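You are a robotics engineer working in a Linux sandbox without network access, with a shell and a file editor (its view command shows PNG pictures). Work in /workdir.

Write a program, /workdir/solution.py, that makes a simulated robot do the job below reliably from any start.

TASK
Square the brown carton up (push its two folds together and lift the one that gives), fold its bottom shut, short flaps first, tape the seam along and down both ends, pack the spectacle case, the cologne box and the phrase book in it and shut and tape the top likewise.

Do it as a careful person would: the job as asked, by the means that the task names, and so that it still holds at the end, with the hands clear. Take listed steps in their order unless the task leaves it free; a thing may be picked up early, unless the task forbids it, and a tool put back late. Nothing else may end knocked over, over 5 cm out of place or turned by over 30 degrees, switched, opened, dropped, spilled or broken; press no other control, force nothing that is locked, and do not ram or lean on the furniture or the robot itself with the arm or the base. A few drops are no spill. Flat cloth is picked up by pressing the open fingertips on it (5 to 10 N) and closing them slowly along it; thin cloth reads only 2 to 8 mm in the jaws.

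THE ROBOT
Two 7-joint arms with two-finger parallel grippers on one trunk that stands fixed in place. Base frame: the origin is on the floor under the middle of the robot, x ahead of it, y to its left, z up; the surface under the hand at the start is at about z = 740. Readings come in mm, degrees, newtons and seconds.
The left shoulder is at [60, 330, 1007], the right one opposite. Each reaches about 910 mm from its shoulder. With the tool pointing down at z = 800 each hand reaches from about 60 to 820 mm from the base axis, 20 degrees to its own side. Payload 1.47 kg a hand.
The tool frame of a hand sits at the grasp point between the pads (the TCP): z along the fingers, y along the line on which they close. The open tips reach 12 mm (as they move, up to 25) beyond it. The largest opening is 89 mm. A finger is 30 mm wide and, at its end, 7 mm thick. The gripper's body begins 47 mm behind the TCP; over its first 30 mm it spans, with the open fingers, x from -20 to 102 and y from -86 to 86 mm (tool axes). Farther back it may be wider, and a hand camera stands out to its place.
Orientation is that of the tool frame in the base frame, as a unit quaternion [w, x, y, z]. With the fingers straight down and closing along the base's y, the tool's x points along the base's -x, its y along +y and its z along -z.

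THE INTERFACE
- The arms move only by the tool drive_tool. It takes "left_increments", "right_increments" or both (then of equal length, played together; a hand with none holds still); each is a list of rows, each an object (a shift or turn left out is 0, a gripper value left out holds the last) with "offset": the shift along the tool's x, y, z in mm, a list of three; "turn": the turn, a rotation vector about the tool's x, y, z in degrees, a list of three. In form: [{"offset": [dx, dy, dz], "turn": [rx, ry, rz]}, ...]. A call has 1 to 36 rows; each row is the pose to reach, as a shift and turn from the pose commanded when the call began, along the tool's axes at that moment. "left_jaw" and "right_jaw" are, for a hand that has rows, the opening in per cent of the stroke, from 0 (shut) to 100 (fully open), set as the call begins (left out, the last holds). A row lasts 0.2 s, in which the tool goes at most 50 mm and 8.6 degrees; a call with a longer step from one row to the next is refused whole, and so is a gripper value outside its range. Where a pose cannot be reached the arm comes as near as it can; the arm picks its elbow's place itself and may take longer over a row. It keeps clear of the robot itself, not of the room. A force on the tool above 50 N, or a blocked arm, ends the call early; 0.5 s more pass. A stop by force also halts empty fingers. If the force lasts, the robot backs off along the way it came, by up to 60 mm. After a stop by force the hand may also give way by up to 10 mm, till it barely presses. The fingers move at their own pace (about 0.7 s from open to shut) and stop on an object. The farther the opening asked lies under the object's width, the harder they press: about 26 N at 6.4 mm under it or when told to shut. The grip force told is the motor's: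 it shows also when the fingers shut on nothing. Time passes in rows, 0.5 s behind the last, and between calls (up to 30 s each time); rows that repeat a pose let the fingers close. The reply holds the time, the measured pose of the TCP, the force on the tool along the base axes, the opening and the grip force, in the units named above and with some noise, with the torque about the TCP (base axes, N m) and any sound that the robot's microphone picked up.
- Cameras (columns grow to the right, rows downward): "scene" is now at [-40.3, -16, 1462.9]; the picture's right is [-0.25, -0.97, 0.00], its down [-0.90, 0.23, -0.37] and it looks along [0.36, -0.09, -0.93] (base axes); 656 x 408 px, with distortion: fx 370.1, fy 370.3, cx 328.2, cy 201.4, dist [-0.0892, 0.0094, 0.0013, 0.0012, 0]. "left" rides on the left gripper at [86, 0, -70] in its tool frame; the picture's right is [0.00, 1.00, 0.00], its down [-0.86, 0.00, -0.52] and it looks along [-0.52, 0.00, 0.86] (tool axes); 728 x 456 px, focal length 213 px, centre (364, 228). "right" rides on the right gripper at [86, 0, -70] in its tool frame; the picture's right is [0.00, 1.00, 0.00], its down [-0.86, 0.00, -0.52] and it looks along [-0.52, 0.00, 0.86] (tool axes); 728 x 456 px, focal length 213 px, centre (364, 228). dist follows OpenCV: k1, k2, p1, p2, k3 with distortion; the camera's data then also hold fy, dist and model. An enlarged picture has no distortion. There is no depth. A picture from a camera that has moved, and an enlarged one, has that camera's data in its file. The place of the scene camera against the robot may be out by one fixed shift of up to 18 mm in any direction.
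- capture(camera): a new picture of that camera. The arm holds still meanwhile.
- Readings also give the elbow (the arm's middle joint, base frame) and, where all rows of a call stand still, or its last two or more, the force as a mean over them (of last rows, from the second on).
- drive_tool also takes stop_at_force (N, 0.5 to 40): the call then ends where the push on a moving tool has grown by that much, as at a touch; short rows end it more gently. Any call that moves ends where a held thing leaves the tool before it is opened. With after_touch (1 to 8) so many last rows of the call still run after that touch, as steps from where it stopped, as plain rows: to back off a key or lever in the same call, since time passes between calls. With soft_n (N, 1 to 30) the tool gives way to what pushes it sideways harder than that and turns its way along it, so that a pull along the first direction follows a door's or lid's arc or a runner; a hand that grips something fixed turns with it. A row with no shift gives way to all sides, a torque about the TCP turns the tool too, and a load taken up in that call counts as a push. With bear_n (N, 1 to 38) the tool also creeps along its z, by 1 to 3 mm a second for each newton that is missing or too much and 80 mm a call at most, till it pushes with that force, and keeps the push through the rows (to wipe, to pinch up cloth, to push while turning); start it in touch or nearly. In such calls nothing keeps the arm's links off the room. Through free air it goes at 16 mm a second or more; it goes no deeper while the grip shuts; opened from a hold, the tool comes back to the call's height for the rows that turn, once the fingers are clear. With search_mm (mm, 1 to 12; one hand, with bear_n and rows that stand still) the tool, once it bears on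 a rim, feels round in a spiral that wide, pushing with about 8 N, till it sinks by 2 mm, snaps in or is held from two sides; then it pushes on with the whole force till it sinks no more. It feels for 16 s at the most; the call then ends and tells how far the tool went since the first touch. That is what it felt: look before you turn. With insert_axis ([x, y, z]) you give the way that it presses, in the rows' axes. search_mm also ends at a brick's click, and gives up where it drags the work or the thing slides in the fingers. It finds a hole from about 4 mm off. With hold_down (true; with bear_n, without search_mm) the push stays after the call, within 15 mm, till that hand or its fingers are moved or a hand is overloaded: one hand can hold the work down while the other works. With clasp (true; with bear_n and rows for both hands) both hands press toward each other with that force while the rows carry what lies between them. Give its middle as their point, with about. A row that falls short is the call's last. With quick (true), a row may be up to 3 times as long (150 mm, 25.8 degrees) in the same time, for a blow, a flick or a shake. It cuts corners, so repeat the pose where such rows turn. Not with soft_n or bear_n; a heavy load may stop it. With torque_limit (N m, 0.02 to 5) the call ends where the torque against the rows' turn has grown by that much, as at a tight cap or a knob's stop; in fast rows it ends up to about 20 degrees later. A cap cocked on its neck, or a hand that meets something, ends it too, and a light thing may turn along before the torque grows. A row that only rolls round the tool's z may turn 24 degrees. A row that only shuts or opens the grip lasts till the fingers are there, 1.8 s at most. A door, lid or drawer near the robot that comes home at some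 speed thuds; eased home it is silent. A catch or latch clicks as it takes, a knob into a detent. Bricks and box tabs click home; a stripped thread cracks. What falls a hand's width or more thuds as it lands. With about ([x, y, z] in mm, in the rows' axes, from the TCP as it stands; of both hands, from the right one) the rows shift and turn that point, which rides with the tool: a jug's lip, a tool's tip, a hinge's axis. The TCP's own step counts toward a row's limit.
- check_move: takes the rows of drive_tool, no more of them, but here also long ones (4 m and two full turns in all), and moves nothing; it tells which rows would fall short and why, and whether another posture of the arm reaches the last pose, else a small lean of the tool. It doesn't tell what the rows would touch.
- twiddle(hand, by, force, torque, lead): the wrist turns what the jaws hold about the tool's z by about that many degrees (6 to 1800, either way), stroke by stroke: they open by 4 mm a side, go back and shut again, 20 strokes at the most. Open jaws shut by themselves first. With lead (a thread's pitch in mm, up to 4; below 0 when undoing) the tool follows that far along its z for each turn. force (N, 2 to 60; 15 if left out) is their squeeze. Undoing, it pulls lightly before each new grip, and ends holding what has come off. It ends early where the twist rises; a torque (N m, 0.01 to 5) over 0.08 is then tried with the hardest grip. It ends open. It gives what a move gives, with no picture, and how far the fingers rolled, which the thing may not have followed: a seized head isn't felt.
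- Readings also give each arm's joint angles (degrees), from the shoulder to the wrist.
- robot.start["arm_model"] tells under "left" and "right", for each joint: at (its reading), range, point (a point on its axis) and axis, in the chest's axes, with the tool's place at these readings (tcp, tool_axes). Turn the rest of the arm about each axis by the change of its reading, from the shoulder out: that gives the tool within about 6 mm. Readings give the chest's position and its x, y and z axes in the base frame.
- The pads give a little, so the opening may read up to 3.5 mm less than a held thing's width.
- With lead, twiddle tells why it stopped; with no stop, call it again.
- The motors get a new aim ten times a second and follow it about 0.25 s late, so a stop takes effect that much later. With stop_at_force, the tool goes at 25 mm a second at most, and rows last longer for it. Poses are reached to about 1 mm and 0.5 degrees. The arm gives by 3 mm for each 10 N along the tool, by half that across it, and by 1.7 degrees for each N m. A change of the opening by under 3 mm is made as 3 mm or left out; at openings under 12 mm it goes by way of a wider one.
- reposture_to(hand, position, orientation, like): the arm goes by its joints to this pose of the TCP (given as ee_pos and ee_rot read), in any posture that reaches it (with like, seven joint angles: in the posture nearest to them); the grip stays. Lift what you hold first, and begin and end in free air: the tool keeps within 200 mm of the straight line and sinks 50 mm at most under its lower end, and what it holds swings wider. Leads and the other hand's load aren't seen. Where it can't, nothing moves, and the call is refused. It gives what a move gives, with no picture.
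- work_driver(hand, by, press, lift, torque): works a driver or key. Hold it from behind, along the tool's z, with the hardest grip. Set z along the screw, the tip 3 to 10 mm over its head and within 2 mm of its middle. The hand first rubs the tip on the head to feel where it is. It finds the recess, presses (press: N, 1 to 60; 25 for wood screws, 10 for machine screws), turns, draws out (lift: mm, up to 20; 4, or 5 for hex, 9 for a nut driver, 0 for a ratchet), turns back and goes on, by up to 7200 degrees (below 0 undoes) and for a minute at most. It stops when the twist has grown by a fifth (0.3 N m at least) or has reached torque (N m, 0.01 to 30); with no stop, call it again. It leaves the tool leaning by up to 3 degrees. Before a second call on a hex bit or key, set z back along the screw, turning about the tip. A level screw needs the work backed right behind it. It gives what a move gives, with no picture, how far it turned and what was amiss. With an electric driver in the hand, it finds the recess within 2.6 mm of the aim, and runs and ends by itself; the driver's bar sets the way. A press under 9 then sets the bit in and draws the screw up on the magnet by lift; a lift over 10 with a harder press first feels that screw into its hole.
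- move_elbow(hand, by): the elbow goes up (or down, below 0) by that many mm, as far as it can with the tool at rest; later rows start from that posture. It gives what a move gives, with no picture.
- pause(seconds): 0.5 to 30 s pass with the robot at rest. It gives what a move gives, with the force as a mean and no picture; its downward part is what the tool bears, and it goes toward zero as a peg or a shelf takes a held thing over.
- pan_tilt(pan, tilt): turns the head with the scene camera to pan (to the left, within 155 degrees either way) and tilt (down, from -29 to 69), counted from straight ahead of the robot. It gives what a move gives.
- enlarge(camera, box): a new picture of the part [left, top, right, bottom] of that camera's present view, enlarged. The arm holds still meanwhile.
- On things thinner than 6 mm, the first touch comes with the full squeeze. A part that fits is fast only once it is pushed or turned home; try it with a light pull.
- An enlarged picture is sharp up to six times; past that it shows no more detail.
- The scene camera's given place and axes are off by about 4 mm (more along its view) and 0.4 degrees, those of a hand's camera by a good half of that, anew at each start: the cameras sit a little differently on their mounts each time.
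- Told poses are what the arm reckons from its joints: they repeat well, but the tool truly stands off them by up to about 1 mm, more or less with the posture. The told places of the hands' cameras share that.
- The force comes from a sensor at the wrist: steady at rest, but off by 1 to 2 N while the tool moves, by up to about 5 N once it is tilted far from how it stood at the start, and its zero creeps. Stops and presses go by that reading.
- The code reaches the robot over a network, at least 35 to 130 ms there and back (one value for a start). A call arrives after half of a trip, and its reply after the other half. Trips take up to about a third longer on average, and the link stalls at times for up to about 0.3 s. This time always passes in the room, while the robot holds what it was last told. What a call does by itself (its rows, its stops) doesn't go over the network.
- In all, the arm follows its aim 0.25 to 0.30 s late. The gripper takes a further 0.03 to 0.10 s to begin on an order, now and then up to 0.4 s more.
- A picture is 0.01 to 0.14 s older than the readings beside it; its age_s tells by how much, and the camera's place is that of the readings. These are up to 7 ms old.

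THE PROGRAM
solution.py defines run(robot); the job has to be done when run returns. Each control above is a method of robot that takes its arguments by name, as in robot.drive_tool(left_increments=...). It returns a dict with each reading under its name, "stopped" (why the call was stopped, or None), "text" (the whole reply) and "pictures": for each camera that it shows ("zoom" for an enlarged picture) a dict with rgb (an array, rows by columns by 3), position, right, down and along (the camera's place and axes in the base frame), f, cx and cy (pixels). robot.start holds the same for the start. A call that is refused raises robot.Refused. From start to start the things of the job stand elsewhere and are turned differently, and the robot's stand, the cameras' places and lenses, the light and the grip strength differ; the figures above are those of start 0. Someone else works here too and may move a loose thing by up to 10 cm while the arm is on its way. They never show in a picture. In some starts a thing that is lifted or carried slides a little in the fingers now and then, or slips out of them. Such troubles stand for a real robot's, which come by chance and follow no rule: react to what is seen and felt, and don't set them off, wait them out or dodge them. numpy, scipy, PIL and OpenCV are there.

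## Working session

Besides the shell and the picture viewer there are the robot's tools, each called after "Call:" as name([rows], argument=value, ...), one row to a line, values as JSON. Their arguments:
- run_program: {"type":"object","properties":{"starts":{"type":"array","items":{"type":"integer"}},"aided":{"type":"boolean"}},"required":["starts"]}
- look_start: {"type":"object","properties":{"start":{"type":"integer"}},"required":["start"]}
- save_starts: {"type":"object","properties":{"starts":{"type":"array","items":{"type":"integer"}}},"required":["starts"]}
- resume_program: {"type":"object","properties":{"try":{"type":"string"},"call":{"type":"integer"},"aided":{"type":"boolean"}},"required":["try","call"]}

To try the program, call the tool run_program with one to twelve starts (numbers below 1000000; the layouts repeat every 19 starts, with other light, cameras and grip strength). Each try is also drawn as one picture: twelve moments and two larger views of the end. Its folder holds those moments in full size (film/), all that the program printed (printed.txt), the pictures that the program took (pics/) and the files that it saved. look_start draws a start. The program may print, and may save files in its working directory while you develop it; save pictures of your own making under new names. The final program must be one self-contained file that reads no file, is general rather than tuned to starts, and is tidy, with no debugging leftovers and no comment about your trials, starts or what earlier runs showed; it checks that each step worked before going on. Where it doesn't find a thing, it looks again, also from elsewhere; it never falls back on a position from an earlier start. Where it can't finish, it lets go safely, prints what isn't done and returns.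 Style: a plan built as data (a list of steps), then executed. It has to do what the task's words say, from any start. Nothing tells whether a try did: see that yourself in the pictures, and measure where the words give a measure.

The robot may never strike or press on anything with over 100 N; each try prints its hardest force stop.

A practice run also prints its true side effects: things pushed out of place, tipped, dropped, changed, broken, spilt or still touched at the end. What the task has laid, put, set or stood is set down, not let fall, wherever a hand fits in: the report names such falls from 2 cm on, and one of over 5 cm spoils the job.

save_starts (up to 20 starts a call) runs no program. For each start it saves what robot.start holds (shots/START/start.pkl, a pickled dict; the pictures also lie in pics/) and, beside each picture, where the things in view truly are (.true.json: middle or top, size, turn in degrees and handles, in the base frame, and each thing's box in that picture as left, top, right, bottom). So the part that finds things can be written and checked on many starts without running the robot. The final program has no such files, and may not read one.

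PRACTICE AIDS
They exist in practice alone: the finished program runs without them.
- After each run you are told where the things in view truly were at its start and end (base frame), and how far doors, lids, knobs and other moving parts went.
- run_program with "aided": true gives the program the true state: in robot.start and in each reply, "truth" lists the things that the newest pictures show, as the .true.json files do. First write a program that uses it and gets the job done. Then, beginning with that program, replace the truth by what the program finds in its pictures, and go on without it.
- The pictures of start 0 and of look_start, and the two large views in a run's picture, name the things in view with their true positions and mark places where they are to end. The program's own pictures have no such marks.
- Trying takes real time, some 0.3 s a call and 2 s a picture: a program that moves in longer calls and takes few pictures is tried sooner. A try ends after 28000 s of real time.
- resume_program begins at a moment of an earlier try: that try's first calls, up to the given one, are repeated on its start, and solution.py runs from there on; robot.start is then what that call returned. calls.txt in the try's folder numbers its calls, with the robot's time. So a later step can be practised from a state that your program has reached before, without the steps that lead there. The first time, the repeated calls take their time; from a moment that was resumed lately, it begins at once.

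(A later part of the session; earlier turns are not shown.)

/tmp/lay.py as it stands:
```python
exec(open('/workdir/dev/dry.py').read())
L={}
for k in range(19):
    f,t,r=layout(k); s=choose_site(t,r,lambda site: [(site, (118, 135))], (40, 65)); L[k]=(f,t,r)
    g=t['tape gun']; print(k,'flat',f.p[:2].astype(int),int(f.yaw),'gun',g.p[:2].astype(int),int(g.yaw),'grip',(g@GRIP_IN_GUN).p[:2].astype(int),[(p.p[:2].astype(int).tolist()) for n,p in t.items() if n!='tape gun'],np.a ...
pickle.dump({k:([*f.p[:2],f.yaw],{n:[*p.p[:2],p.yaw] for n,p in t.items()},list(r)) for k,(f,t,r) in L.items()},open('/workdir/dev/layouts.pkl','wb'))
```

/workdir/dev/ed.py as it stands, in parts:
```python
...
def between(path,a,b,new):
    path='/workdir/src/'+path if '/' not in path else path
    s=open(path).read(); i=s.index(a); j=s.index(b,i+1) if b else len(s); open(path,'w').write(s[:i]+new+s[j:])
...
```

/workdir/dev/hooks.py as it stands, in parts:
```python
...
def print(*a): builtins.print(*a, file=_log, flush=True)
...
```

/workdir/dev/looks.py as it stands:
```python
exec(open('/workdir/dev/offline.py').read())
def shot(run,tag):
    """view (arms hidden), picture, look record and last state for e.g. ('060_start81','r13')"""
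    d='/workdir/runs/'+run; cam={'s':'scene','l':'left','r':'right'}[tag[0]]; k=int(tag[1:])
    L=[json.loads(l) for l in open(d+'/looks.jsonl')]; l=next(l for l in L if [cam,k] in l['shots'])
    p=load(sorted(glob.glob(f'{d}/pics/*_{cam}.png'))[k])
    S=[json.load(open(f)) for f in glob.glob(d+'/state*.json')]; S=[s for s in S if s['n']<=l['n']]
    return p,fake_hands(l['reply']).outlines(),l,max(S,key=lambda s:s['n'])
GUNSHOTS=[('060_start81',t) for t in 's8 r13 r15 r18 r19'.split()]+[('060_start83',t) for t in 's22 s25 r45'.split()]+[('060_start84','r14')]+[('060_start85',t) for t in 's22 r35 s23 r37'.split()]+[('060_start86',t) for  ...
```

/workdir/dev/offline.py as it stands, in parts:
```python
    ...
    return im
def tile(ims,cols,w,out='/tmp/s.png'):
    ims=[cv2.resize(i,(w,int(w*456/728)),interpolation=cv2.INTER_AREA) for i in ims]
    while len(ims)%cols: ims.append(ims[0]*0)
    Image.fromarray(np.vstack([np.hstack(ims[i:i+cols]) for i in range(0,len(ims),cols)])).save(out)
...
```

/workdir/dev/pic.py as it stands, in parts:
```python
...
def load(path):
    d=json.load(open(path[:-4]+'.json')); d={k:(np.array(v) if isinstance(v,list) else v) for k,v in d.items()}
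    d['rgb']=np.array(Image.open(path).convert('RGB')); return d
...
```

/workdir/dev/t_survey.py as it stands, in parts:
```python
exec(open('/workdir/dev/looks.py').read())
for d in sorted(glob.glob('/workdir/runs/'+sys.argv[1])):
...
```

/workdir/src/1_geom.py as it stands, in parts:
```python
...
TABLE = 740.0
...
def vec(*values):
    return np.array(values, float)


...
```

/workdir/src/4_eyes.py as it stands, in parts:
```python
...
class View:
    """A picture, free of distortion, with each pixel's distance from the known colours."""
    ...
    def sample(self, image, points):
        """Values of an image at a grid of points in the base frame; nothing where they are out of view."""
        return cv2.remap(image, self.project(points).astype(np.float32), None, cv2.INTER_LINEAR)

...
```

```bash
cd /workdir; for s in 165 166 167 168; do echo "#### $s"; sed -n '/== 4/,$p' runs/084_start$s/log.txt | grep -E "gun (set|tilted|touch|open|lies|end|hangs)|PLACE|Could|at \[.[a-z]|>>|pack fault|seated|\[r\]" | grep -v "misfit 1.00" | cut -c1-150; done
```

```text
#### 165
   see tape gun [r] at [ 625.2 -529.7] -6.0 bend 1 misfit 0.02 moved 24 err [1.7 2. ] -0.0
   see tape gun [r] at [ 625.9 -529.3] -5.8 bend 0 misfit 0.02 moved 1 err [2.2 1.8] 0.2
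seated at -0.40030650908170173
   gun set [446.0, -673.0, 817.0] 16.0 90 F [-0.7 -0.1  1. ] w 74.9 [ 358.8 -648.4  895.6]
   PLACE tape gun on its back [ 511. -742.  740.] -43.40271274890253
   see tape gun on its roll [r] at [ 599.4 -657.7] 15.7 bend -0 misfit 0.03 moved 2 err [ 207.9 -404.2] 18.7
seated at 2.5687836137733484
   gun set [449.0, -640.0, 789.0] -43.0 90 F [-0.2 -0.2  0.7] w 88.7 [ 460.1 -653.5  934.9]
Could not tape the bottom: stood on edge.
pack fault 0.09584548503773127
   see tape gun on its back [r] at [ 513.6 -738.3] -43.0 bend 0 misfit 0.07 moved 30
   see tape gun on its back [r] at [ 513.3 -739. ] -43.3 bend -0 misfit 0.04 moved 1 err [ 121.8 -485.5] -40.3
   gun tilted [513.0, -555.0, 891.0] -38.0 45 F [ 0.5 -0.3 -3.7] w 54.0 [ 527.4 -598.8  920.9]
seated at -5.953413283596888
   gun touch [514.0, -555.0, 794.0] -38.0 45 F [ 0.5 -0.2 -2.8] w 54.0 [ 527.8 -598.5  823.9]
   gun open [507.0, -563.0, 787.0] -38.0 37 F [ 0.5 -0.7 -0.9] w 88.7 [ 527.8 -598.6  823.6]
   gun lies [489.0, -594.0, 769.0] -36.0 0 F [ 0.8 -0.2  0.1] w 88.7 [ 505.5 -642.3  878.1]
   see tape gun [r] at [ 576.1 -717.5] -36.0 bend -0 misfit 0.02 moved 29 err [2.1 0.3] 0.0
   see tape gun [r] at [ 577.4 -716.9] -35.7 bend 4 misfit 0.02 moved 1 err [2.7 0.4] 0.3
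seated at 0.496960654130703
   gun end [488.0, -465.0, 769.0] -6.0 0 F [ 0.2 -0.2 -0.4] w 61.6 [ 432.9 -476.6  821.9]
#### 166
   see tape gun [r] at [ 618.8 -589.8] 3.4 bend 3 misfit 0.02 moved 14 err [1.6 4.1] 1.4
seated at 0.06562507494027159
   gun set [446.0, -675.0, 817.0] 16.0 90 F [0.4 0.2 0.1] w 75.7 [ 358.6 -647.7  895.8]
   PLACE tape gun on its back [ 310.  -689.9  740. ] -143.57647558344712
   see tape gun on its roll [r] at [ 598.8 -658.8] 16.1 bend 5 misfit 0.04 moved 2 err [ 213.3 -402.3] 18.1
seated at 1.868783613773303
   gun set [420.0, -649.0, 789.0] -144.0 90 F [ 0.5 -0.5 -0.9] w 88.9 [ 406.1 -655.3  934.4]
Could not tape the bottom: stood on edge.
pack fault 0.07755831874262696
   see tape gun on its back [r] at [ 308.8 -691.3] -143.3 bend 0 misfit 0.07 moved 13
   gun tilted [511.0, -549.0, 892.0] -38.0 45 F [ 0.1 -0.3 -3.6] w 54.1 [ 528.  -591.3  919.6]
seated at -7.853413283596865
   gun touch [512.0, -550.0, 794.0] -38.0 45 F [ 0.6 -0.5 -2.1] w 54.1 [ 528.2 -592.3  822. ]
   gun open [505.0, -558.0, 787.0] -38.0 37 F [ 0.  -1.  -0.9] w 88.9 [ 527.9 -591.5  821.5]
   gun lies [483.0, -589.0, 769.0] -35.0 0 F [ 0.3 -0.1  0. ] w 88.9 [ 505.2 -634.7  879.6]
   see tape gun [r] at [ 573.5 -707.6] -33.9 bend 7 misfit 0.02 moved 13 err [1.1 2.1] 1.1
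seated at 1.0059007294739786
   gun end [474.0, -552.0, 769.0] 3.0 0 F [ 0.2 -0.2  0. ] w 61.6 [ 420.5 -568.7  821.2]
#### 167
   see tape gun [r] at [ 786.2 -605.7] -6.3 bend -0 misfit 0.02 moved 24 err [-1.   0.7] 0.7
   see tape gun [r] at [ 786.5 -607.7] -6.7 bend -0 misfit 0.02 moved 2 err [-0.1 -0.2] 0.3
   160 >> heard: thud
   160 >> stopped in row 6 (right hand): the held thing left the tool; the commanded pose is now the measured one
Could not tape the bottom: the tape gun slipped out of the fingers.
   see tape gun [r] at [ 792.7 -608. ] 5.9 bend 0 misfit 0.03 moved 26 err [-0.2  1.4] -0.1
   see tape gun [r] at [ 793.  -607.9] 6.2 bend 0 misfit 0.02 moved 0 err [-0.   0.7] 0.2
seated at -0.10117577330242966
   gun end [652.0, -542.0, 769.0] -7.0 0 F [0.2 0.1 0. ] w 61.6 [ 594.3 -551.6  819.5]
#### 168
   see tape gun [r] at [ 617.1 -586.2] -8.6 bend 0 misfit 0.02 moved 8 err [ 1.7 -1.5] -0.6
   160 >> heard: thud
   160 >> stopped in row 4 (right hand): the held thing left the tool; the commanded pose is now the measured one
Could not tape the bottom: the tape gun slipped out of the fingers.
pack fault 14303.785934179643
   171 >> right hand would fall short: row 8, 9 (row 8: the arm is stretched; short by 43.0 mm and 0.0 degrees; another posture of the arm reaches the
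   173 >> right hand would fall short: row 8, 9 (row 8: the arm is stretched; short by 43.0 mm and 0.0 degrees; another posture of the arm reaches the
   175 >> right hand would fall short: row 8, 9 (row 8: the arm is stretched; short by 43.0 mm and 0.0 degrees; another posture of the arm reaches the
   177 >> right hand would fall short: row 8, 9 (row 8: the arm is stretched; short by 43.0 mm and 0.0 degrees; another posture of the arm reaches the
   179 >> right hand would fall short: row 8, 9 (row 8: the arm is stretched; short by 43.0 mm and 0.0 degrees; another posture of the arm reaches the
   at ['recover:1700', 'retrieve_gun:1686', 'lay_out:1627', 'choose_grip:1428', 'draw_clear:1450', 'reach_for:1464', 'enter:1112', 'begin:512'] call 1
Could not tape the bottom: the right arm has no posture for it.
pack fault 15789.909597257743
   190 >> right hand would fall short: row 8, 9 (row 8: the arm is stretched; short by 43.0 mm and 0.0 degrees; another posture of the arm reaches the
   192 >> right hand would fall short: row 8, 9 (row 8: the arm is stretched; short by 44.0 mm and 0.0 degrees; another posture of the arm reaches the
   194 >> right hand would fall short: row 8, 9 (row 8: the arm is stretched; short by 44.0 mm and 0.0 degrees; another posture of the arm reaches the
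   196 >> right hand would fall short: row 8, 9 (row 8: the arm is stretched; short by 44.0 mm and 0.0 degrees; another posture of the arm reaches the
   198 >> right hand would fall short: row 8, 9 (row 8: the arm is stretched; short by 43.0 mm and 0.0 degrees; another posture of the arm reaches the
   at ['recover:1700', 'retrieve_gun:1686', 'lay_out:1627', 'choose_grip:1428', 'draw_clear:1450', 'reach_for:1464', 'enter:1112', 'begin:512'] call 1
Could not tape the bottom: the right arm has no posture for it.
pack fault 15396.241591614238
   209 >> right hand would fall short: row 8, 9 (row 8: the arm is stretched; short by 43.0 mm and 0.0 degrees; another posture of the arm reaches the
   211 >> right hand would fall short: row 8, 9 (row 8: the arm is stretched; short by 43.0 mm and 0.0 degrees; another posture of the arm reaches the
   213 >> right hand would fall short: row 8, 9 (row 8: the arm is stretched; short by 43.0 mm and 0.0 degrees; another posture of the arm reaches the
   215 >> right hand would fall short: row 8, 9 (row 8: the arm is stretched; short by 43.0 mm and 0.0 degrees; another posture of the arm reaches the
   217 >> right hand would fall short: row 8, 9 (row 8: the arm is stretched; short by 43.0 mm and 0.0 degrees; another posture of the arm reaches the
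   at ['recover:1700', 'retrieve_gun:1686', 'lay_out:1627', 'choose_grip:1428', 'draw_clear:1450', 'reach_for:1464', 'enter:1112', 'begin:512'] call 2
Could not tape the bottom: the right arm has no posture for it.
pack fault 13967.432240287562
   228 >> right hand would fall short: row 8, 9 (row 8: the arm is stretched; short by 43.0 mm and 0.0 degrees; another posture of the arm reaches the
   230 >> right hand would fall short: row 8, 9 (row 8: the arm is stretched; short by 43.0 mm and 0.0 degrees; another posture of the arm reaches the
   232 >> right hand would fall short: row 8, 9 (row 8: the arm is stretched; short by 43.0 mm and 0.0 degrees; another posture of the arm reaches the
   234 >> right hand would fall short: row 8, 9 (row 8: the arm is stretched; short by 43.0 mm and 0.0 degrees; another posture of the arm reaches the
   236 >> right hand would fall short: row 8, 9 (row 8: the arm is stretched; short by 43.0 mm and 0.0 degrees; another posture of the arm reaches the
   at ['recover:1700', 'retrieve_gun:1686', 'lay_out:1627', 'choose_grip:1428', 'draw_clear:1450', 'reach_for:1464', 'enter:1112', 'begin:512'] call 2
Could not tape the bottom: the right arm has no posture for it.
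pack fault 14944.46966983045
   247 >> right hand would fall short: row 8, 9 (row 8: the arm is stretched; short by 43.0 mm and 0.0 degrees; another posture of the arm reaches the
   249 >> right hand would fall short: row 8, 9 (row 8: the arm is stretched; short by 43.0 mm and 0.0 degrees; another posture of the arm reaches the
   251 >> right hand would fall short: row 8, 9 (row 8: the arm is stretched; short by 43.0 mm and 0.0 degrees; another posture of the arm reaches the
   253 >> right hand would fall short: row 8, 9 (row 8: the arm is stretched; short by 43.0 mm and 0.0 degrees; another posture of the arm reaches the
   255 >> right hand would fall short: row 8, 9 (row 8: the arm is stretched; short by 43.0 mm and 0.0 degrees; another posture of the arm reaches the
   at ['recover:1700', 'retrieve_gun:1686', 'lay_out:1627', 'choose_grip:1428', 'draw_clear:1450', 'reach_for:1464', 'enter:1112', 'begin:512'] call 2
Could not tape the bottom: the right arm has no posture for it.
```

```bash
cd /workdir; sed -n '/== 4/,/Could not tape the bottom: the right/p' runs/084_start168/log.txt | cut -c1-170 | grep -v "fall short"; grep room runs/084_start168/log.txt
```

```text
== 4 tape the bottom call 138 t 283
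   140 l q [-25 -40 -15 123  -9  96 -38] fault 0.17
   144 r q [ 29 -64 -44 140 -49  50  14] fault 0.76
   see tape gun [r] at [ 617.1 -586.2] -8.6 bend 0 misfit 0.02 moved 8 err [ 1.7 -1.5] -0.6
   inhand tape gun [-0.1  0.3 -0.8] 0.2 misfit 0.03 true centre [ 35.5 -18.8  39.3]
   155 REFUSED reposture_to was refused: it found no way there; nothing moved
   160 >> heard: thud
   160 >> stopped in row 4 (right hand): the held thing left the tool; the commanded pose is now the measured one
Could not tape the bottom: the tape gun slipped out of the fingers.
   162 r q [ 23 -58 -34 120 -31 109  -8] fault 0.17
   see bottom folded [s] at [ 386.3 -258.3] -3.0 bend 2 misfit 0.02 moved 6
   see spectacle case [s] at [329.9 134. ] -38.1 bend -0 misfit 0.03 moved 1 err [-5.1  3. ] 0.9
   see cologne box [s] at [538.7 179.1] -4.8 bend 0 misfit 0.02 moved 0 err [3.7 6.1] 2.2
   see phrase book [s] at [500.8  35.7] 50.4 bend -0 misfit 0.02 moved 0 err [-4.2  1.7] 1.4
   see tape gun [s] at [ 804.6 -609.5] 67.5 bend -0 misfit 0.07 moved 189
   see overturned tape gun [s] at [ 701.2 -808. ] -129.2 bend -0 misfit 0.37 moved 237
   see tape gun on its belly [s] at [ 609.3 -576.1] 100.0 bend 0 misfit 0.42 moved 13
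   see tape gun on its back [s] at [ 705.3 -583.9] 92.4 bend -1 misfit 0.21 moved 88
   see tape gun on its roll [s] at [ 794.  -616.6] 28.2 bend -17 misfit 0.09 moved 179
pack fault 14303.785934179643
   170 r q [  11   61 -115   61   72  123   27] fault 13.60
   172 r q [-69  62 117  61 -75 125  93] fault 13.39
   174 r q [107 -56 -71  62 -65 119  91] fault 13.40
   176 r q [107 -56 -71  62 -65 119  91] fault 13.57
   178 r q [  11   61 -115   62   73  123   27] fault 13.57
   at ['recover:1700', 'retrieve_gun:1686', 'lay_out:1627', 'choose_grip:1428', 'draw_clear:1450', 'reach_for:1464', 'enter:1112', 'begin:512'] call 179
Could not tape the bottom: the right arm has no posture for it.
   room [195.6 226.2 636.6 134. ] [-13.5  -5.6   0. ]
```

View /workdir/runs/084_start168/film.png

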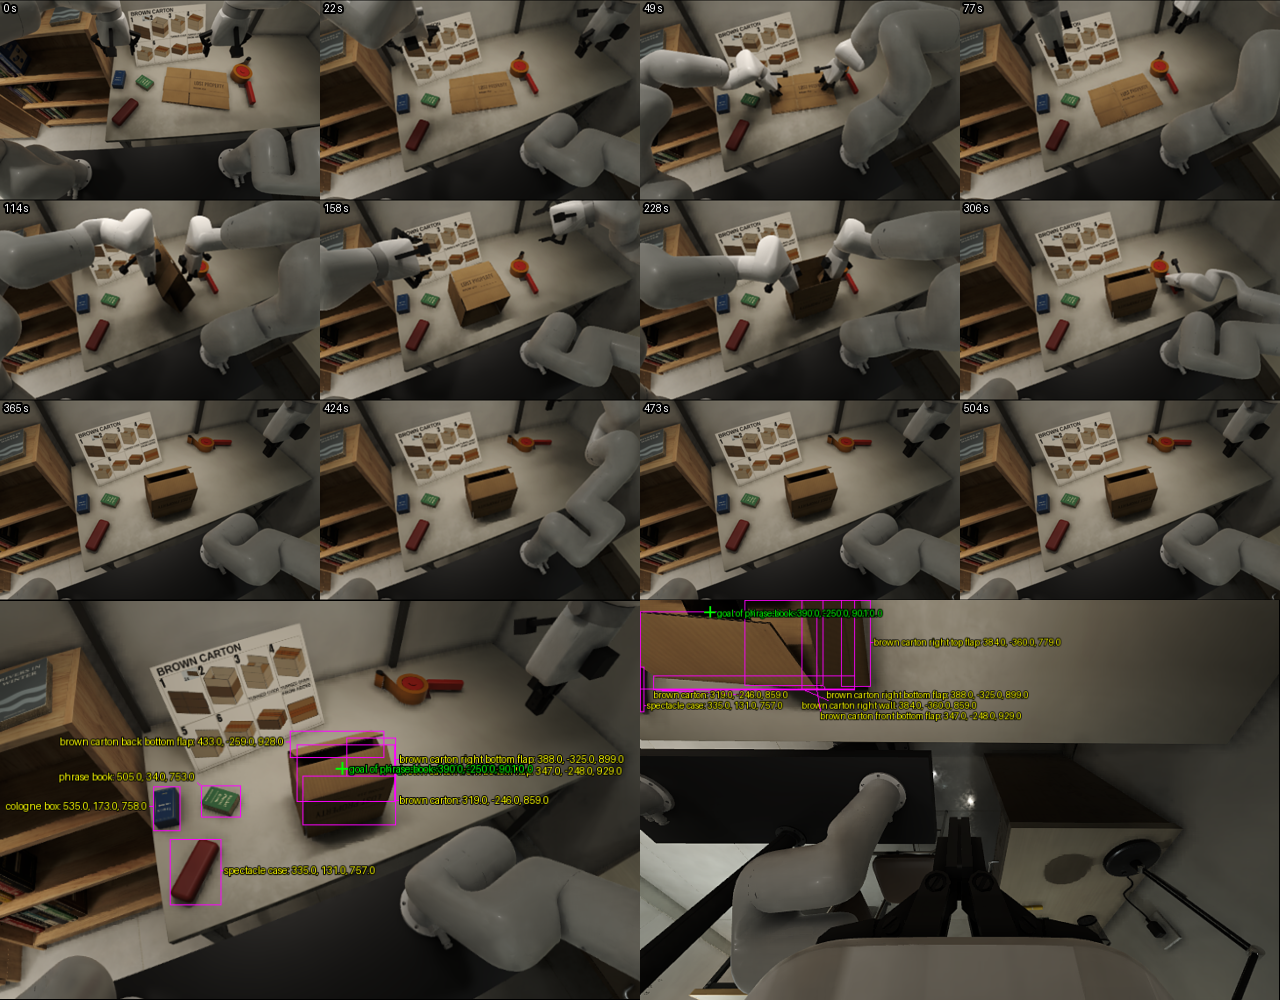

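```bash
cd /workdir; cat dev/g; cat dev/lay.py; cat dev/t_moved.py; grep -h '"carton leaflet"' -A3 shots/*/pics/000_scene.true.json | head -5; python3 - <<'E'
import json,glob
for k in range(19):
    for c in ('scene','left','right'):
        T=[t for t in json.load(open(f'/workdir/shots/{k}/pics/000_{c}.true.json'))['things'] if 'leaflet' in t['name']]
        if T: print(k,T[0]['centre'],T[0]['size'],T[0]['yaw']); break
E
```

```text
#!/bin/bash
# g RUN: drops and what followed
for d in /workdir/runs/$(printf %03d $1)_*; do echo "## ${d##*start}"; grep -E 'INJECT|Could not|Not done|^   at \[' $d/log.txt | sed "s/[][',]//g; s/  */ /g; s/_play2:[0-9]* //g" | cut -c1-110 | head -${2:-8}; done
exec(open('/workdir/dev/dry.py').read())
L={}
for k in range(19):
    f,t,r=layout(k); L[k]=(f,t,r)
    g=t['tape gun']; print(k,'flat',f.p[:2].astype(int),int(f.yaw),'gun',g.p[:2].astype(int),int(g.yaw),'grip',(g@GRIP_IN_GUN).p[:2].astype(int),[(p.p[:2].astype(int).tolist()) for n,p in t.items() if n!='tape gun'],np.array(r).astype(int))
pickle.dump({k:([*f.p[:2],f.yaw],{n:[*p.p[:2],p.yaw] for n,p in t.items()},list(r)) for k,(f,t,r) in L.items()},open('/workdir/dev/layouts.pkl','wb'))
"""kinematic Monte Carlo of packing with one item displaced: reports hits on furniture / things and hopeless postures"""
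exec(open('/workdir/dev/dry.py').read())
import builtins
from multiprocessing import Pool
TRUE={0:(200,220),1:(200,320)}
class Watch(DryHands):
    hits=None
    def play(s,rows,openings=None,**o):
        s.w=getattr(s,'w',{'left':STROKE,'right':STROKE}); s.w.update(openings or {})
        for h,ps in rows.items():
            P=np.vstack([p.place(part) for p in ps for part in hand_parts(s.load.grip.width if s.holds(h) else s.w[h])])
            d=(s.job.room.height(P,0)-P[:,2]); d=d[s.job.room.height(P,0)>TABLE+1]
            if len(d) and d.max()>0: s.hits.add(s.where+':room')
            c=min(clearance(P,*ob) for ob in s.job.obstacles(s.name)[0 if s.where!='pack' else 1:]or[(STILL,np.zeros((1,3)))])
            if c<-2 and s.where!='pack': s.hits.add(s.where+':thing'); len(sys.argv[1])>2 and builtins.print(h,ps[0].p,ps[-1].p,int(ps[0].yaw),c,s.job.carton.p,[round(clearance(P,*ob)) for ob in s.job.obstacles(s.name)])
        super().play(rows,openings,**o)
def trial(a):
    global require,note,find
    k,seed=a; f,t,r=saved(k); rng=np.random.default_rng(seed*100+k); names=list(ITEMS); i=rng.integers(3); n=names[i]
    site=choose_site(t,r,lambda site:[(site,(118,135))],PACKING_PLACE,(40,65))
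    job=Job(FakeRobot); job.hands=h=Watch(); h.job=job; h.hits=set(); h.name=n; job.eyes=DryEyes(h); job.carton,job.room,job.shape=site,r,'flared'
    job.things={m:p for m,p in t.items() if m==GUN or m in names[i:]}
    for _ in range(50):
        p=t[n].moved(turn(Z,rng.uniform(0,360))@X*rng.uniform(60,100)); R=p.place(rim(n))
        if R[:,0].min()>r.front and R[:,1].max()<r.left and (r.height(R,0)<=TABLE+1).all() and min(clearance(R,*ob) for ob in job.obstacles(n))>5: break
    else: return
    job.things[n]=p; notes=[]; note=lambda *a:notes.append(round(float(a[1]),1)) if a[0]=='pack fault' else None
    require=lambda c,t:h.hits.add('hopeless') if not c and 'cannot get' in t else None; find=lambda n,v,g,r:Sighting(g,0,0)
    for m in('draw_clear','take'):
        def wrap(f,m):
            def g(*a):
                h.where=m; f(*a); h.where='pack'
            return g
        setattr(job,m,wrap(getattr(job,m),m))
    h.where='pack'; job.pack(n)
    return k,seed,n[:6],(p.p[:2]-vec(r.front,r.left)).astype(int),p.p[:2].astype(int),int(p.yaw),notes,round(float(max(h.log)),1),sorted(h.hits)
if __name__=='__main__':
    A=[(k,s) for k in range(19) for s in range(int(sys.argv[1]))] if ',' not in sys.argv[1] else [tuple(map(int,a.split(','))) for a in sys.argv[1:]]
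    R=[r for r in Pool().map(trial,A,1) if r]; bad=[r for r in R if r[-1] or r[-2]>3 or r[-3][-1]>1.5]
    for r in (bad if len(R)>40 else R): builtins.print(*r)
    builtins.print(len(R),'trials',len(bad),'bad',sum(len(r[-3])>1 for r in R),'with draws')
{"time_s": 0.0, "things": [{"name": "brown carton", "centre": [457.0, -149.0, 742.0], "size": [210.0, 96.0, 4.0], "yaw": -78.0, "tilt": 0, "foot_top_z": [740.0, 743.0]}, {"name": "spectacle case", "centre": [381.0, 153.0, 757.0], "size": [150.0, 54.0, 34.0], "yaw": 11.0, "tilt": 0, "foot_top_z": [740.0, 774.0], "box": [181, 132, 225, 199]}, {"name": "brown carton inside", "top": [416.0, -158.0, 813.0], "size": [198.0, 128.0], "yaw": -78.0}, {"name": "cologne box", "centre": [289.0, 31.0, 758.0], "size": [56.0, 100.0, 36.0], "yaw": 62.0, "tilt": 0, "foot_top_z": [740.0, 776.0], "box": [244, 162, 287, 217]}, {"name": "phrase book", "centre": [539.0, 101.0, 753.0], "size": [58.0, 84.0, 26.0], "yaw": 25.0, "tilt": 0, "foot_top_z": [740.0, 766.0], "box": [194, 82, 240, 123]}, {"name": "brown carton back bottom flap", "centre": [403.0, -303.0, 751.0], "handles": [[383.0, -342.0, 751.0]], "moves": "turns", "axis": [0.2, -0.98, 0.0], "pivot": [438.0, -296.0, 751.0], "now": 0.0, "shut_open": [90.0, 0.0], "box": [354, 86, 446, 142]}, {"name": "brown carton back wall", "centre": [485.0, -286.0, 751.0], "moves": "turns", "axis": [-0.98, -0.2, 0.0], "pivot": [507.0, -389.0, 749.0], "now": 178.0, "shut_open": [90.0, 0.0], "box": [334, 57, 431, 119]}, {"name": "brown carton back top flap", "centre": [568.0, -269.0, 751.0], "handles": [[594.0, -264.0, 751.0]], "moves": "turns", "axis": [-0.2, 0.98, 0.0], "pivot": [533.0, -276.0, 751.0], "now": 0.0, "shut_open": [90.0, 0.0], "box": [322, 38, 408, 87]}, {"name": "brown carton front bottom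 flap", "centre": [375.0, -166.0, 742.0], "handles": [[342.0, -138.0, 742.0]], "moves": "turns", "axis": [-0.2, 0.98, 0.0], "pivot": [410.0, -159.0, 742.0], "now": 0.0, "shut_open": [90.0, 0.0], "box": [299, 118, 394, 169]}, {"name": "brown carton left bottom flap", "centre": [372.0, -131.0, 748.0], "handles": [[350.0, -158.0, 749.0]], "moves": "turns", "axis": [0.2, -0.98, 0.03], "pivot": [407.0, -124.0, 748.0], "now": 0.0, "shut_open": [90.0, 0.0], "box": [297, 117, 366, 166]}, {"name": "brown carton left wall", "centre": [450.0, -115.0, 748.0], "moves": "turns", "axis": [-0.98, -0.2, 0.0], "pivot": [464.0, -183.0, 749.0], "now": 2.0, "shut_open": [90.0, 0.0], "box": [279, 88, 352, 142]}, {"name": "brown carton front top flap", "centre": [539.0, -132.0, 742.0], "handles": [[566.0, -127.0, 742.0]], "moves": "turns", "axis": [0.2, -0.98, 0.0], "pivot": [504.0, -139.0, 742.0], "now": 0.0, "shut_open": [90.0, 0.0], "box": [269, 68, 334, 110]}, {"name": "red tape gun", "centre": [462.0, -555.0, 769.0], "size": [307.0, 125.0, 58.0], "yaw": -14.0, "tilt": 0, "foot_top_z": [740.0, 798.0], "handles": [[367.0, -549.0, 769.0]], "box": [459, 13, 519, 125]}, {"name": "brown carton left top flap", "centre": [528.0, -99.0, 748.0], "handles": [[555.0, -93.0, 748.0]], "moves": "turns", "axis": [-0.2, 0.98, -0.03], "pivot": [493.0, -106.0, 748.0], "now": 0.0, "shut_open": [90.0, 0.0], "box": [270, 68, 334, 111]}, {"name": "carton leaflet", "centre": [762.0, -163.0, 873.0], "size": [420.0, 193.0, 265.0], "yaw": -89.0, "tilt": 0, "foot_top_z": [740.0, 1005.0], "box": [211, -22, 392, 62]}]}
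--
{"time_s": 0.0, "things": [{"name": "brown carton", "centre": [390.0, -40.0, 742.0], "size": [210.0, 96.0, 4.0], "yaw": -90.0, "tilt": 0, "foot_top_z": [740.0, 743.0]}, {"name": "spectacle case", "centre": [370.0, 235.0, 757.0], "size": [150.0, 54.0, 34.0], "yaw": -2.0, "tilt": 0, "foot_top_z": [740.0, 774.0], "box": [213, 192, 252, 257]}, {"name": "brown carton inside", "top": [348.0, -40.0, 813.0], "size": [198.0, 128.0], "yaw": -90.0}, {"name": "cologne box", "centre": [584.0, 142.0, 758.0], "size": [56.0, 100.0, 36.0], "yaw": -100.0, "tilt": 0, "foot_top_z": [740.0, 776.0], "box": [271, 130, 305, 173]}, {"name": "phrase book", "centre": [579.0, 252.0, 753.0], "size": [58.0, 84.0, 26.0], "yaw": -113.0, "tilt": 0, "foot_top_z": [740.0, 766.0], "box": [224, 133, 264, 170]}, {"name": "brown carton back top flap", "centre": [474.0, -180.0, 751.0], "handles": [[501.0, -180.0, 751.0]], "moves": "turns", "axis": [0.0, 1.0, 0.0], "pivot": [438.0, -180.0, 751.0], "now": 0.0, "shut_open": [90.0, 0.0], "box": [377, 183, 467, 214]}, {"name": "brown carton back wall", "centre": [390.0, -180.0, 751.0], "moves": "turns", "axis": [-1.0, 0.0, 0.0], "pivot": [390.0, -285.0, 749.0], "now": 178.0, "shut_open": [90.0, 0.0], "box": [375, 208, 475, 254]}, {"name": "brown carton front top flap", "centre": [474.0, -40.0, 742.0], "handles": [[501.0, -40.0, 742.0]], "moves": "turns", "axis": [0.0, -1.0, 0.0], "pivot": [438.0, -40.0, 742.0], "now": 0.0, "shut_open": [90.0, 0.0], "box": [318, 181, 377, 209]}, {"name": "brown carton back bottom flap", "centre": [306.0, -180.0, 751.0], "handles": [[279.0, -214.0, 751.0]], "moves": "turns", "axis": [0.0, -1.0, 0.0], "pivot": [342.0, -180.0, 751.0], "now": 0.0, "shut_open": [90.0, 0.0], "box": [376, 246, 477, 286]}, {"name": "brown carton left top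 flap", "centre": [470.0, -5.0, 748.0], "handles": [[497.0, -5.0, 748.0]], "moves": "turns", "axis": [0.0, 1.0, -0.03], "pivot": [434.0, -5.0, 748.0], "now": 0.0, "shut_open": [90.0, 0.0], "box": [315, 181, 375, 209]}, {"name": "brown carton left wall", "centre": [390.0, -5.0, 748.0], "moves": "turns", "axis": [-1.0, 0.0, 0.0], "pivot": [390.0, -75.0, 749.0], "now": 2.0, "shut_open": [90.0, 0.0], "box": [309, 206, 376, 245]}, {"name": "brown carton front bottom flap", "centre": [306.0, -40.0, 742.0], "handles": [[279.0, -6.0, 742.0]], "moves": "turns", "axis": [0.0, 1.0, 0.0], "pivot": [342.0, -40.0, 742.0], "now": 0.0, "shut_open": [90.0, 0.0], "box": [308, 248, 408, 282]}, {"name": "brown carton left bottom flap", "centre": [310.0, -5.0, 748.0], "handles": [[283.0, -27.0, 749.0]], "moves": "turns", "axis": [0.0, -1.0, 0.03], "pivot": [346.0, -5.0, 748.0], "now": 0.0, "shut_open": [90.0, 0.0], "box": [308, 241, 374, 276]}, {"name": "carton leaflet", "centre": [759.0, -110.0, 873.0], "size": [420.0, 193.0, 265.0], "yaw": -90.0, "tilt": 0, "foot_top_z": [740.0, 1005.0], "box": [309, 8, 487, 144]}, {"name": "red tape gun", "centre": [464.0, -446.0, 769.0], "size": [307.0, 125.0, 58.0], "yaw": 10.0, "tilt": 0, "foot_top_z": [740.0, 798.0], "handles": [[375.0, -479.0, 769.0]], "box": [502, 145, 581, 270]}, {"name": "grey paperback book", "centre": [730.0, 470.0, 1055.0], "size": [129.0, 198.0, 10.0], "yaw": -84.0, "tilt": 0, "foot_top_z": [1050.0, 1060.0], "box": [94, 25, 146, 31]}]}
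--
{"time_s": 0.0, "things": [{"name": "brown carton", "centre": [456.0, -91.0, 742.0], "size": [210.0, 96.0, 4.0], "yaw": -77.0, "tilt": 0, "foot_top_z": [740.0, 743.0]}, {"name": "spectacle case", "centre": [367.0, 142.0, 757.0], "size": [150.0, 54.0, 34.0], "yaw": 104.0, "tilt": 0, "foot_top_z": [740.0, 774.0], "box": [218, 218, 287, 259]}, {"name": "brown carton inside", "top": [415.0, -100.0, 813.0], "size": [198.0, 128.0], "yaw": -77.0}, {"name": "cologne box", "centre": [497.0, 94.0, 758.0], "size": [56.0, 100.0, 36.0], "yaw": 105.0, "tilt": 0, "foot_top_z": [740.0, 776.0], "box": [257, 167, 291, 213]}, {"name": "phrase book", "centre": [633.0, 129.0, 753.0], "size": [58.0, 84.0, 26.0], "yaw": 164.0, "tilt": 0, "foot_top_z": [740.0, 766.0], "box": [243, 138, 280, 165]}, {"name": "brown carton back wall", "centre": [487.0, -228.0, 751.0], "moves": "turns", "axis": [-0.98, -0.22, 0.0], "pivot": [510.0, -330.0, 749.0], "now": 178.0, "shut_open": [90.0, 0.0], "box": [357, 162, 449, 213]}, {"name": "brown carton back top flap", "centre": [569.0, -210.0, 751.0], "handles": [[595.0, -204.0, 751.0]], "moves": "turns", "axis": [-0.22, 0.98, 0.0], "pivot": [534.0, -217.0, 751.0], "now": 0.0, "shut_open": [90.0, 0.0], "box": [349, 143, 430, 181]}, {"name": "brown carton back bottom flap", "centre": [405.0, -246.0, 751.0], "handles": [[386.0, -285.0, 751.0]], "moves": "turns", "axis": [0.22, -0.98, 0.0], "pivot": [440.0, -238.0, 751.0], "now": 0.0, "shut_open": [90.0, 0.0], "box": [372, 191, 462, 237]}, {"name": "brown carton front top flap", "centre": [538.0, -73.0, 742.0], "handles": [[565.0, -67.0, 742.0]], "moves": "turns", "axis": [0.22, -0.98, 0.0], "pivot": [503.0, -81.0, 742.0], "now": 0.0, "shut_open": [90.0, 0.0], "box": [298, 163, 358, 196]}, {"name": "brown carton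 left wall", "centre": [449.0, -57.0, 748.0], "moves": "turns", "axis": [-0.98, -0.22, 0.0], "pivot": [464.0, -125.0, 749.0], "now": 2.0, "shut_open": [90.0, 0.0], "box": [304, 182, 370, 227]}, {"name": "brown carton left top flap", "centre": [527.0, -40.0, 748.0], "handles": [[553.0, -34.0, 748.0]], "moves": "turns", "axis": [-0.22, 0.98, -0.03], "pivot": [492.0, -47.0, 748.0], "now": 0.0, "shut_open": [90.0, 0.0], "box": [298, 162, 356, 197]}, {"name": "brown carton front bottom flap", "centre": [374.0, -110.0, 742.0], "handles": [[340.0, -82.0, 742.0]], "moves": "turns", "axis": [-0.22, 0.98, 0.0], "pivot": [409.0, -102.0, 742.0], "now": 0.0, "shut_open": [90.0, 0.0], "box": [316, 213, 407, 256]}, {"name": "brown carton left bottom flap", "centre": [371.0, -74.0, 748.0], "handles": [[349.0, -102.0, 749.0]], "moves": "turns", "axis": [0.22, -0.98, 0.03], "pivot": [405.0, -67.0, 748.0], "now": 0.0, "shut_open": [90.0, 0.0], "box": [315, 211, 380, 253]}, {"name": "carton leaflet", "centre": [788.0, -73.0, 873.0], "size": [420.0, 193.0, 265.0], "yaw": -91.0, "tilt": 0, "foot_top_z": [740.0, 1005.0], "box": [245, 15, 415, 137]}, {"name": "red tape gun", "centre": [523.0, -539.0, 769.0], "size": [307.0, 125.0, 58.0], "yaw": -14.0, "tilt": 0, "foot_top_z": [740.0, 798.0], "handles": [[428.0, -534.0, 769.0]], "box": [487, 117, 539, 217]}]}
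0 [762.0, -163.0, 873.0] [420.0, 193.0, 265.0] -89.0
1 [759.0, -110.0, 873.0] [420.0, 193.0, 265.0] -90.0
2 [799.0, -283.0, 873.0] [420.0, 193.0, 265.0] -84.0
3 [765.0, -123.0, 873.0] [420.0, 193.0, 265.0] -85.0
4 [775.0, -338.0, 873.0] [420.0, 193.0, 265.0] -89.0
7 [749.0, -188.0, 873.0] [420.0, 193.0, 265.0] -88.0
10 [788.0, -73.0, 873.0] [420.0, 193.0, 265.0] -91.0
12 [826.0, -128.0, 873.0] [420.0, 193.0, 265.0] -89.0
13 [767.0, -259.0, 873.0] [420.0, 193.0, 265.0] -89.0
17 [797.0, -156.0, 873.0] [420.0, 193.0, 265.0] -100.0
18 [650.0, -222.0, 873.0] [420.0, 193.0, 265.0] -100.0
```

```bash
cd /workdir; cat > /tmp/t9.py <<'E'
exec(open('/workdir/dev/looks.py').read())
from PIL import Image
ims=[]; seen=set()
for d in sorted(glob.glob('/workdir/runs/07[258]_*')):
    run=d.split('/')[-1]; k=int(run.split('start')[1])%19
    if k in seen: continue
    seen.add(k)
    p,hid,l,st=shot(run,'s0'); v=View(p,hid); S=json.load(open(d+'/state1.json')); v=View(p,hid,vec(*S['head'])); r=S['room']
    xs=np.arange(1150,100,-4.); ys=np.arange(450,-1250,-4.)
    im=v.sample(np.asarray(cv2.undistort(np.asarray(p['rgb'],np.uint8),np.array([[p['f'],0,p['cx']],[0,p['fy'],p['cy']],Z]),np.array(p['dist']),None,np.array([[v.f,0,p['cx']],[0,v.f,p['cy']],Z]))),np.stack(np.broadcast_arrays(xs[:,None],ys[None,:],TABLE),2))
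    im=np.clip(im*(200/np.percentile(im,95)),0,255).astype(np.uint8).copy(); P=lambda x,y:(int((450-y)/4),int((1150-x)/4))
    cv2.polylines(im,[np.array([P(r[2],r[3]),P(r[2],r[3]-420)])],False,(0,255,0),1); cv2.polylines(im,[np.array([P(r[0],-1250),P(r[0],r[1]),P(r[0]+700,r[1]),P(r[0]+700,-1250)])],False,(255,0,0),1)
    cv2.putText(im,f'{k} {int(r[0])} {int(r[1])}',(3,12),0,.45,(255,255,0),1); ims.append(im)
    if len(ims)==12: break
Image.fromarray(np.vstack([np.hstack(ims[i:i+3]) for i in range(0,12,3)])).save('/tmp/s.png')
E
python3 /tmp/t9.py
```

```text
Traceback (most recent call last):
  File "/tmp/t9.py", line 8, in <module>
    p,hid,l,st=shot(run,'s0'); v=View(p,hid); S=json.load(open(d+'/state1.json')); v=View(p,hid,vec(*S['head'])); r=S['room']
               ~~~~^^^^^^^^^^
  File "<string>", line 5, in shot
StopIteration
```

View /tmp/s.png

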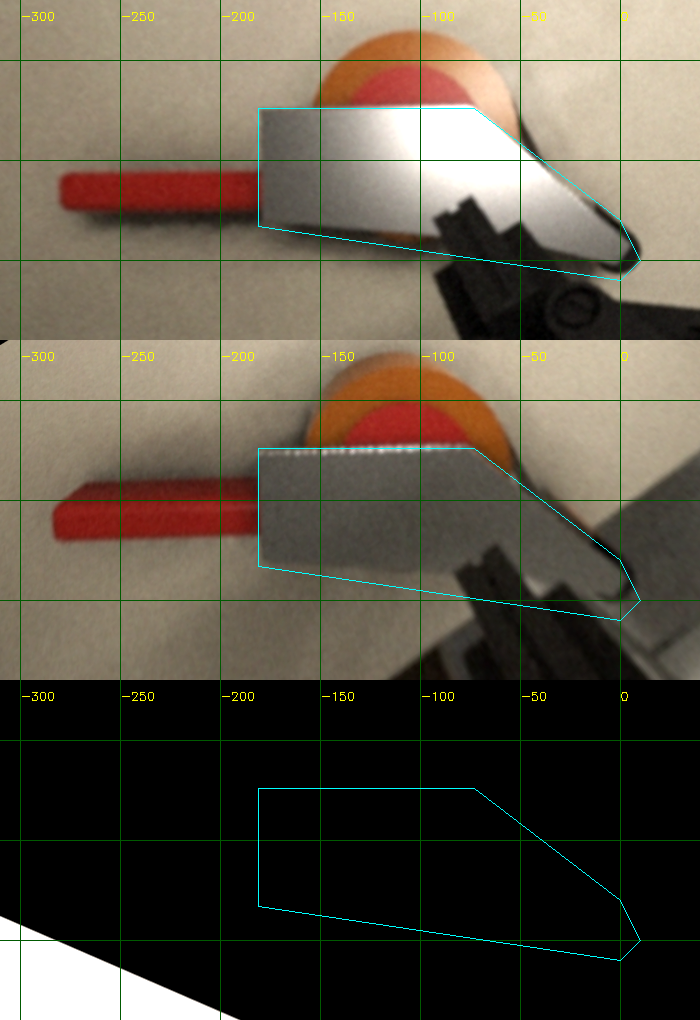

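```bash
cd /workdir; sed -i "s/shot(run,'s0')/shot(run,'s%d'%json.loads(open(d+'\/looks.jsonl').readline())['shots'][0][1])/" /tmp/t9.py; rm /tmp/s.png; python3 /tmp/t9.py
```

```text
Traceback (most recent call last):
  File "/tmp/t9.py", line 8, in <module>
    p,hid,l,st=shot(run,'s%d'%json.loads(open(d+'/looks.jsonl').readline())['shots'][0][1]); v=View(p,hid); S=json.load(open(d+'/state1.json')); v=View(p,hid,vec(*S['head'])); r=S['room']
                                                                                                                                                                   ~^^^^^^^^
KeyError: 'head'
```

View /tmp/s.png

```text
The path /tmp/s.png does not exist. Please provide a valid path.
```

```bash
cd /workdir; sed -i "s/07\[258\]_\*/07[58]_*/; s/S\['head'\]/S.get('head',(0,0,0))/" /tmp/t9.py; python3 /tmp/t9.py
```

```text
(no output)
```

View /tmp/s.png

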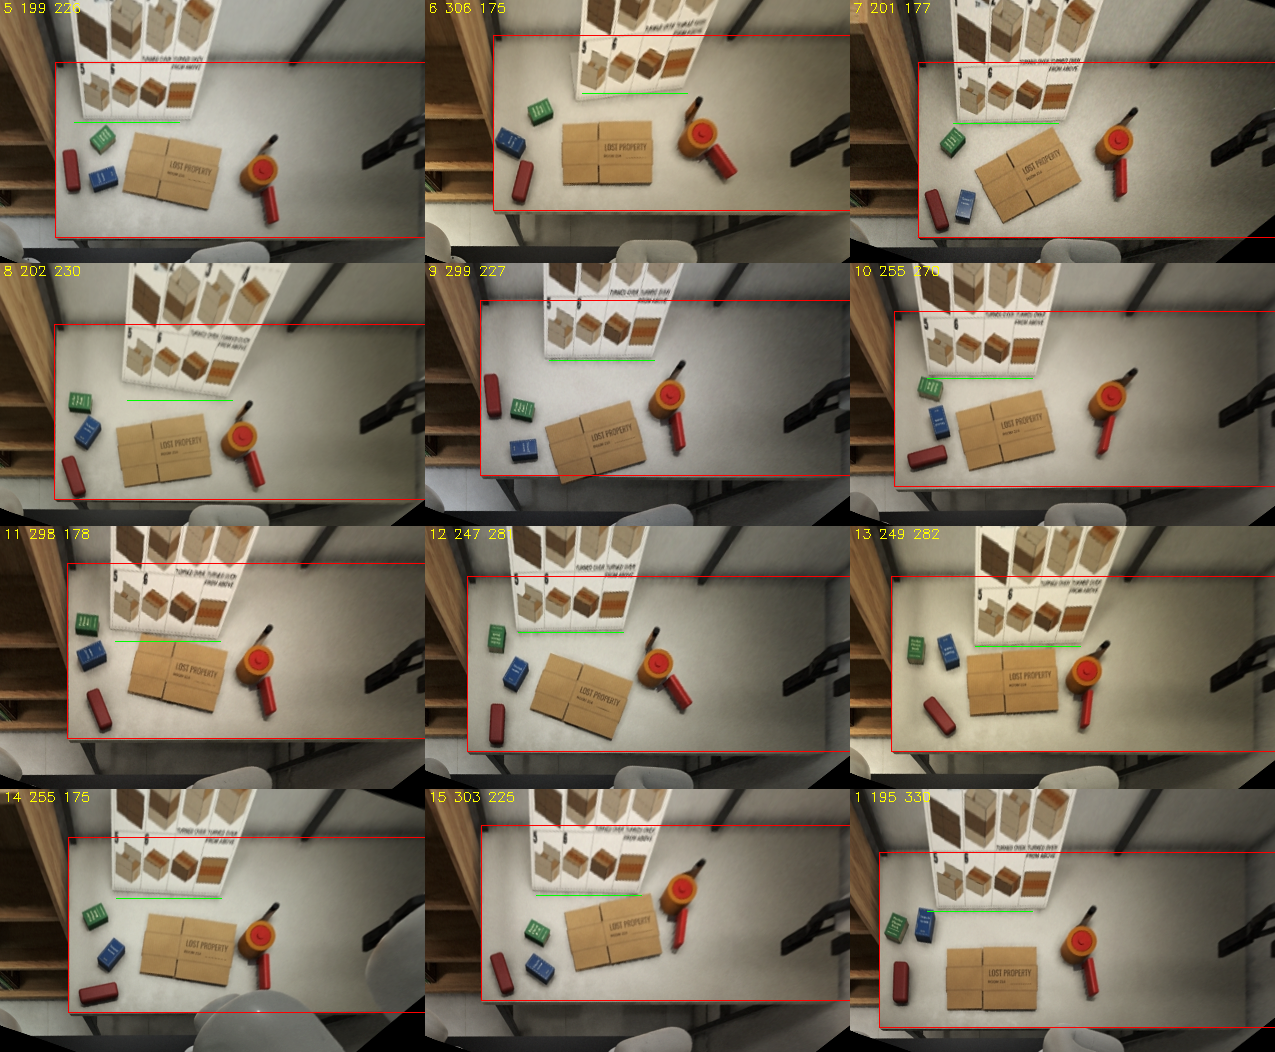

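```bash
cd /workdir; dev/do <<'E'
between(S,"        x, y = points[..., 0], points[..., 1]\n","\n\n" if False else "        return TABLE + np.where((x > self.front + 395 - margin) & (y > self.left + 25 - margin), 340, behind)\n","")
E
tail -12 src/3_shapes.py; cat dev/ed.py
```

```text
class Room(NamedTuple):
    """The table's edges, and the foot and left end of what leans behind the things; a shelf may stand at the left."""
    front: float
    left: float
    back: float
    back_left: float

    def height(self, points, margin):
        """The height of the furniture under points that are to keep a margin from the shelf."""
        return TABLE + np.where((x > self.front + 395 - margin) & (y > self.left + 25 - margin), 340, behind)

def sub(path,a,b,n=1):
    path='/workdir/src/'+path if '/' not in path else path
    s=open(path).read(); assert a in s,(path,a); open(path,'w').write(s.replace(a,b) if n==0 else s.replace(a,b,n))
def between(path,a,b,new):
    path='/workdir/src/'+path if '/' not in path else path
    s=open(path).read(); i=s.index(a); j=s.index(b,i+1) if b else len(s); open(path,'w').write(s[:i]+new+s[j:])
G,A,S,E,P,J='1_geom.py','2_arms.py','3_shapes.py','4_eyes.py','5_poses.py','6_job.py'
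```

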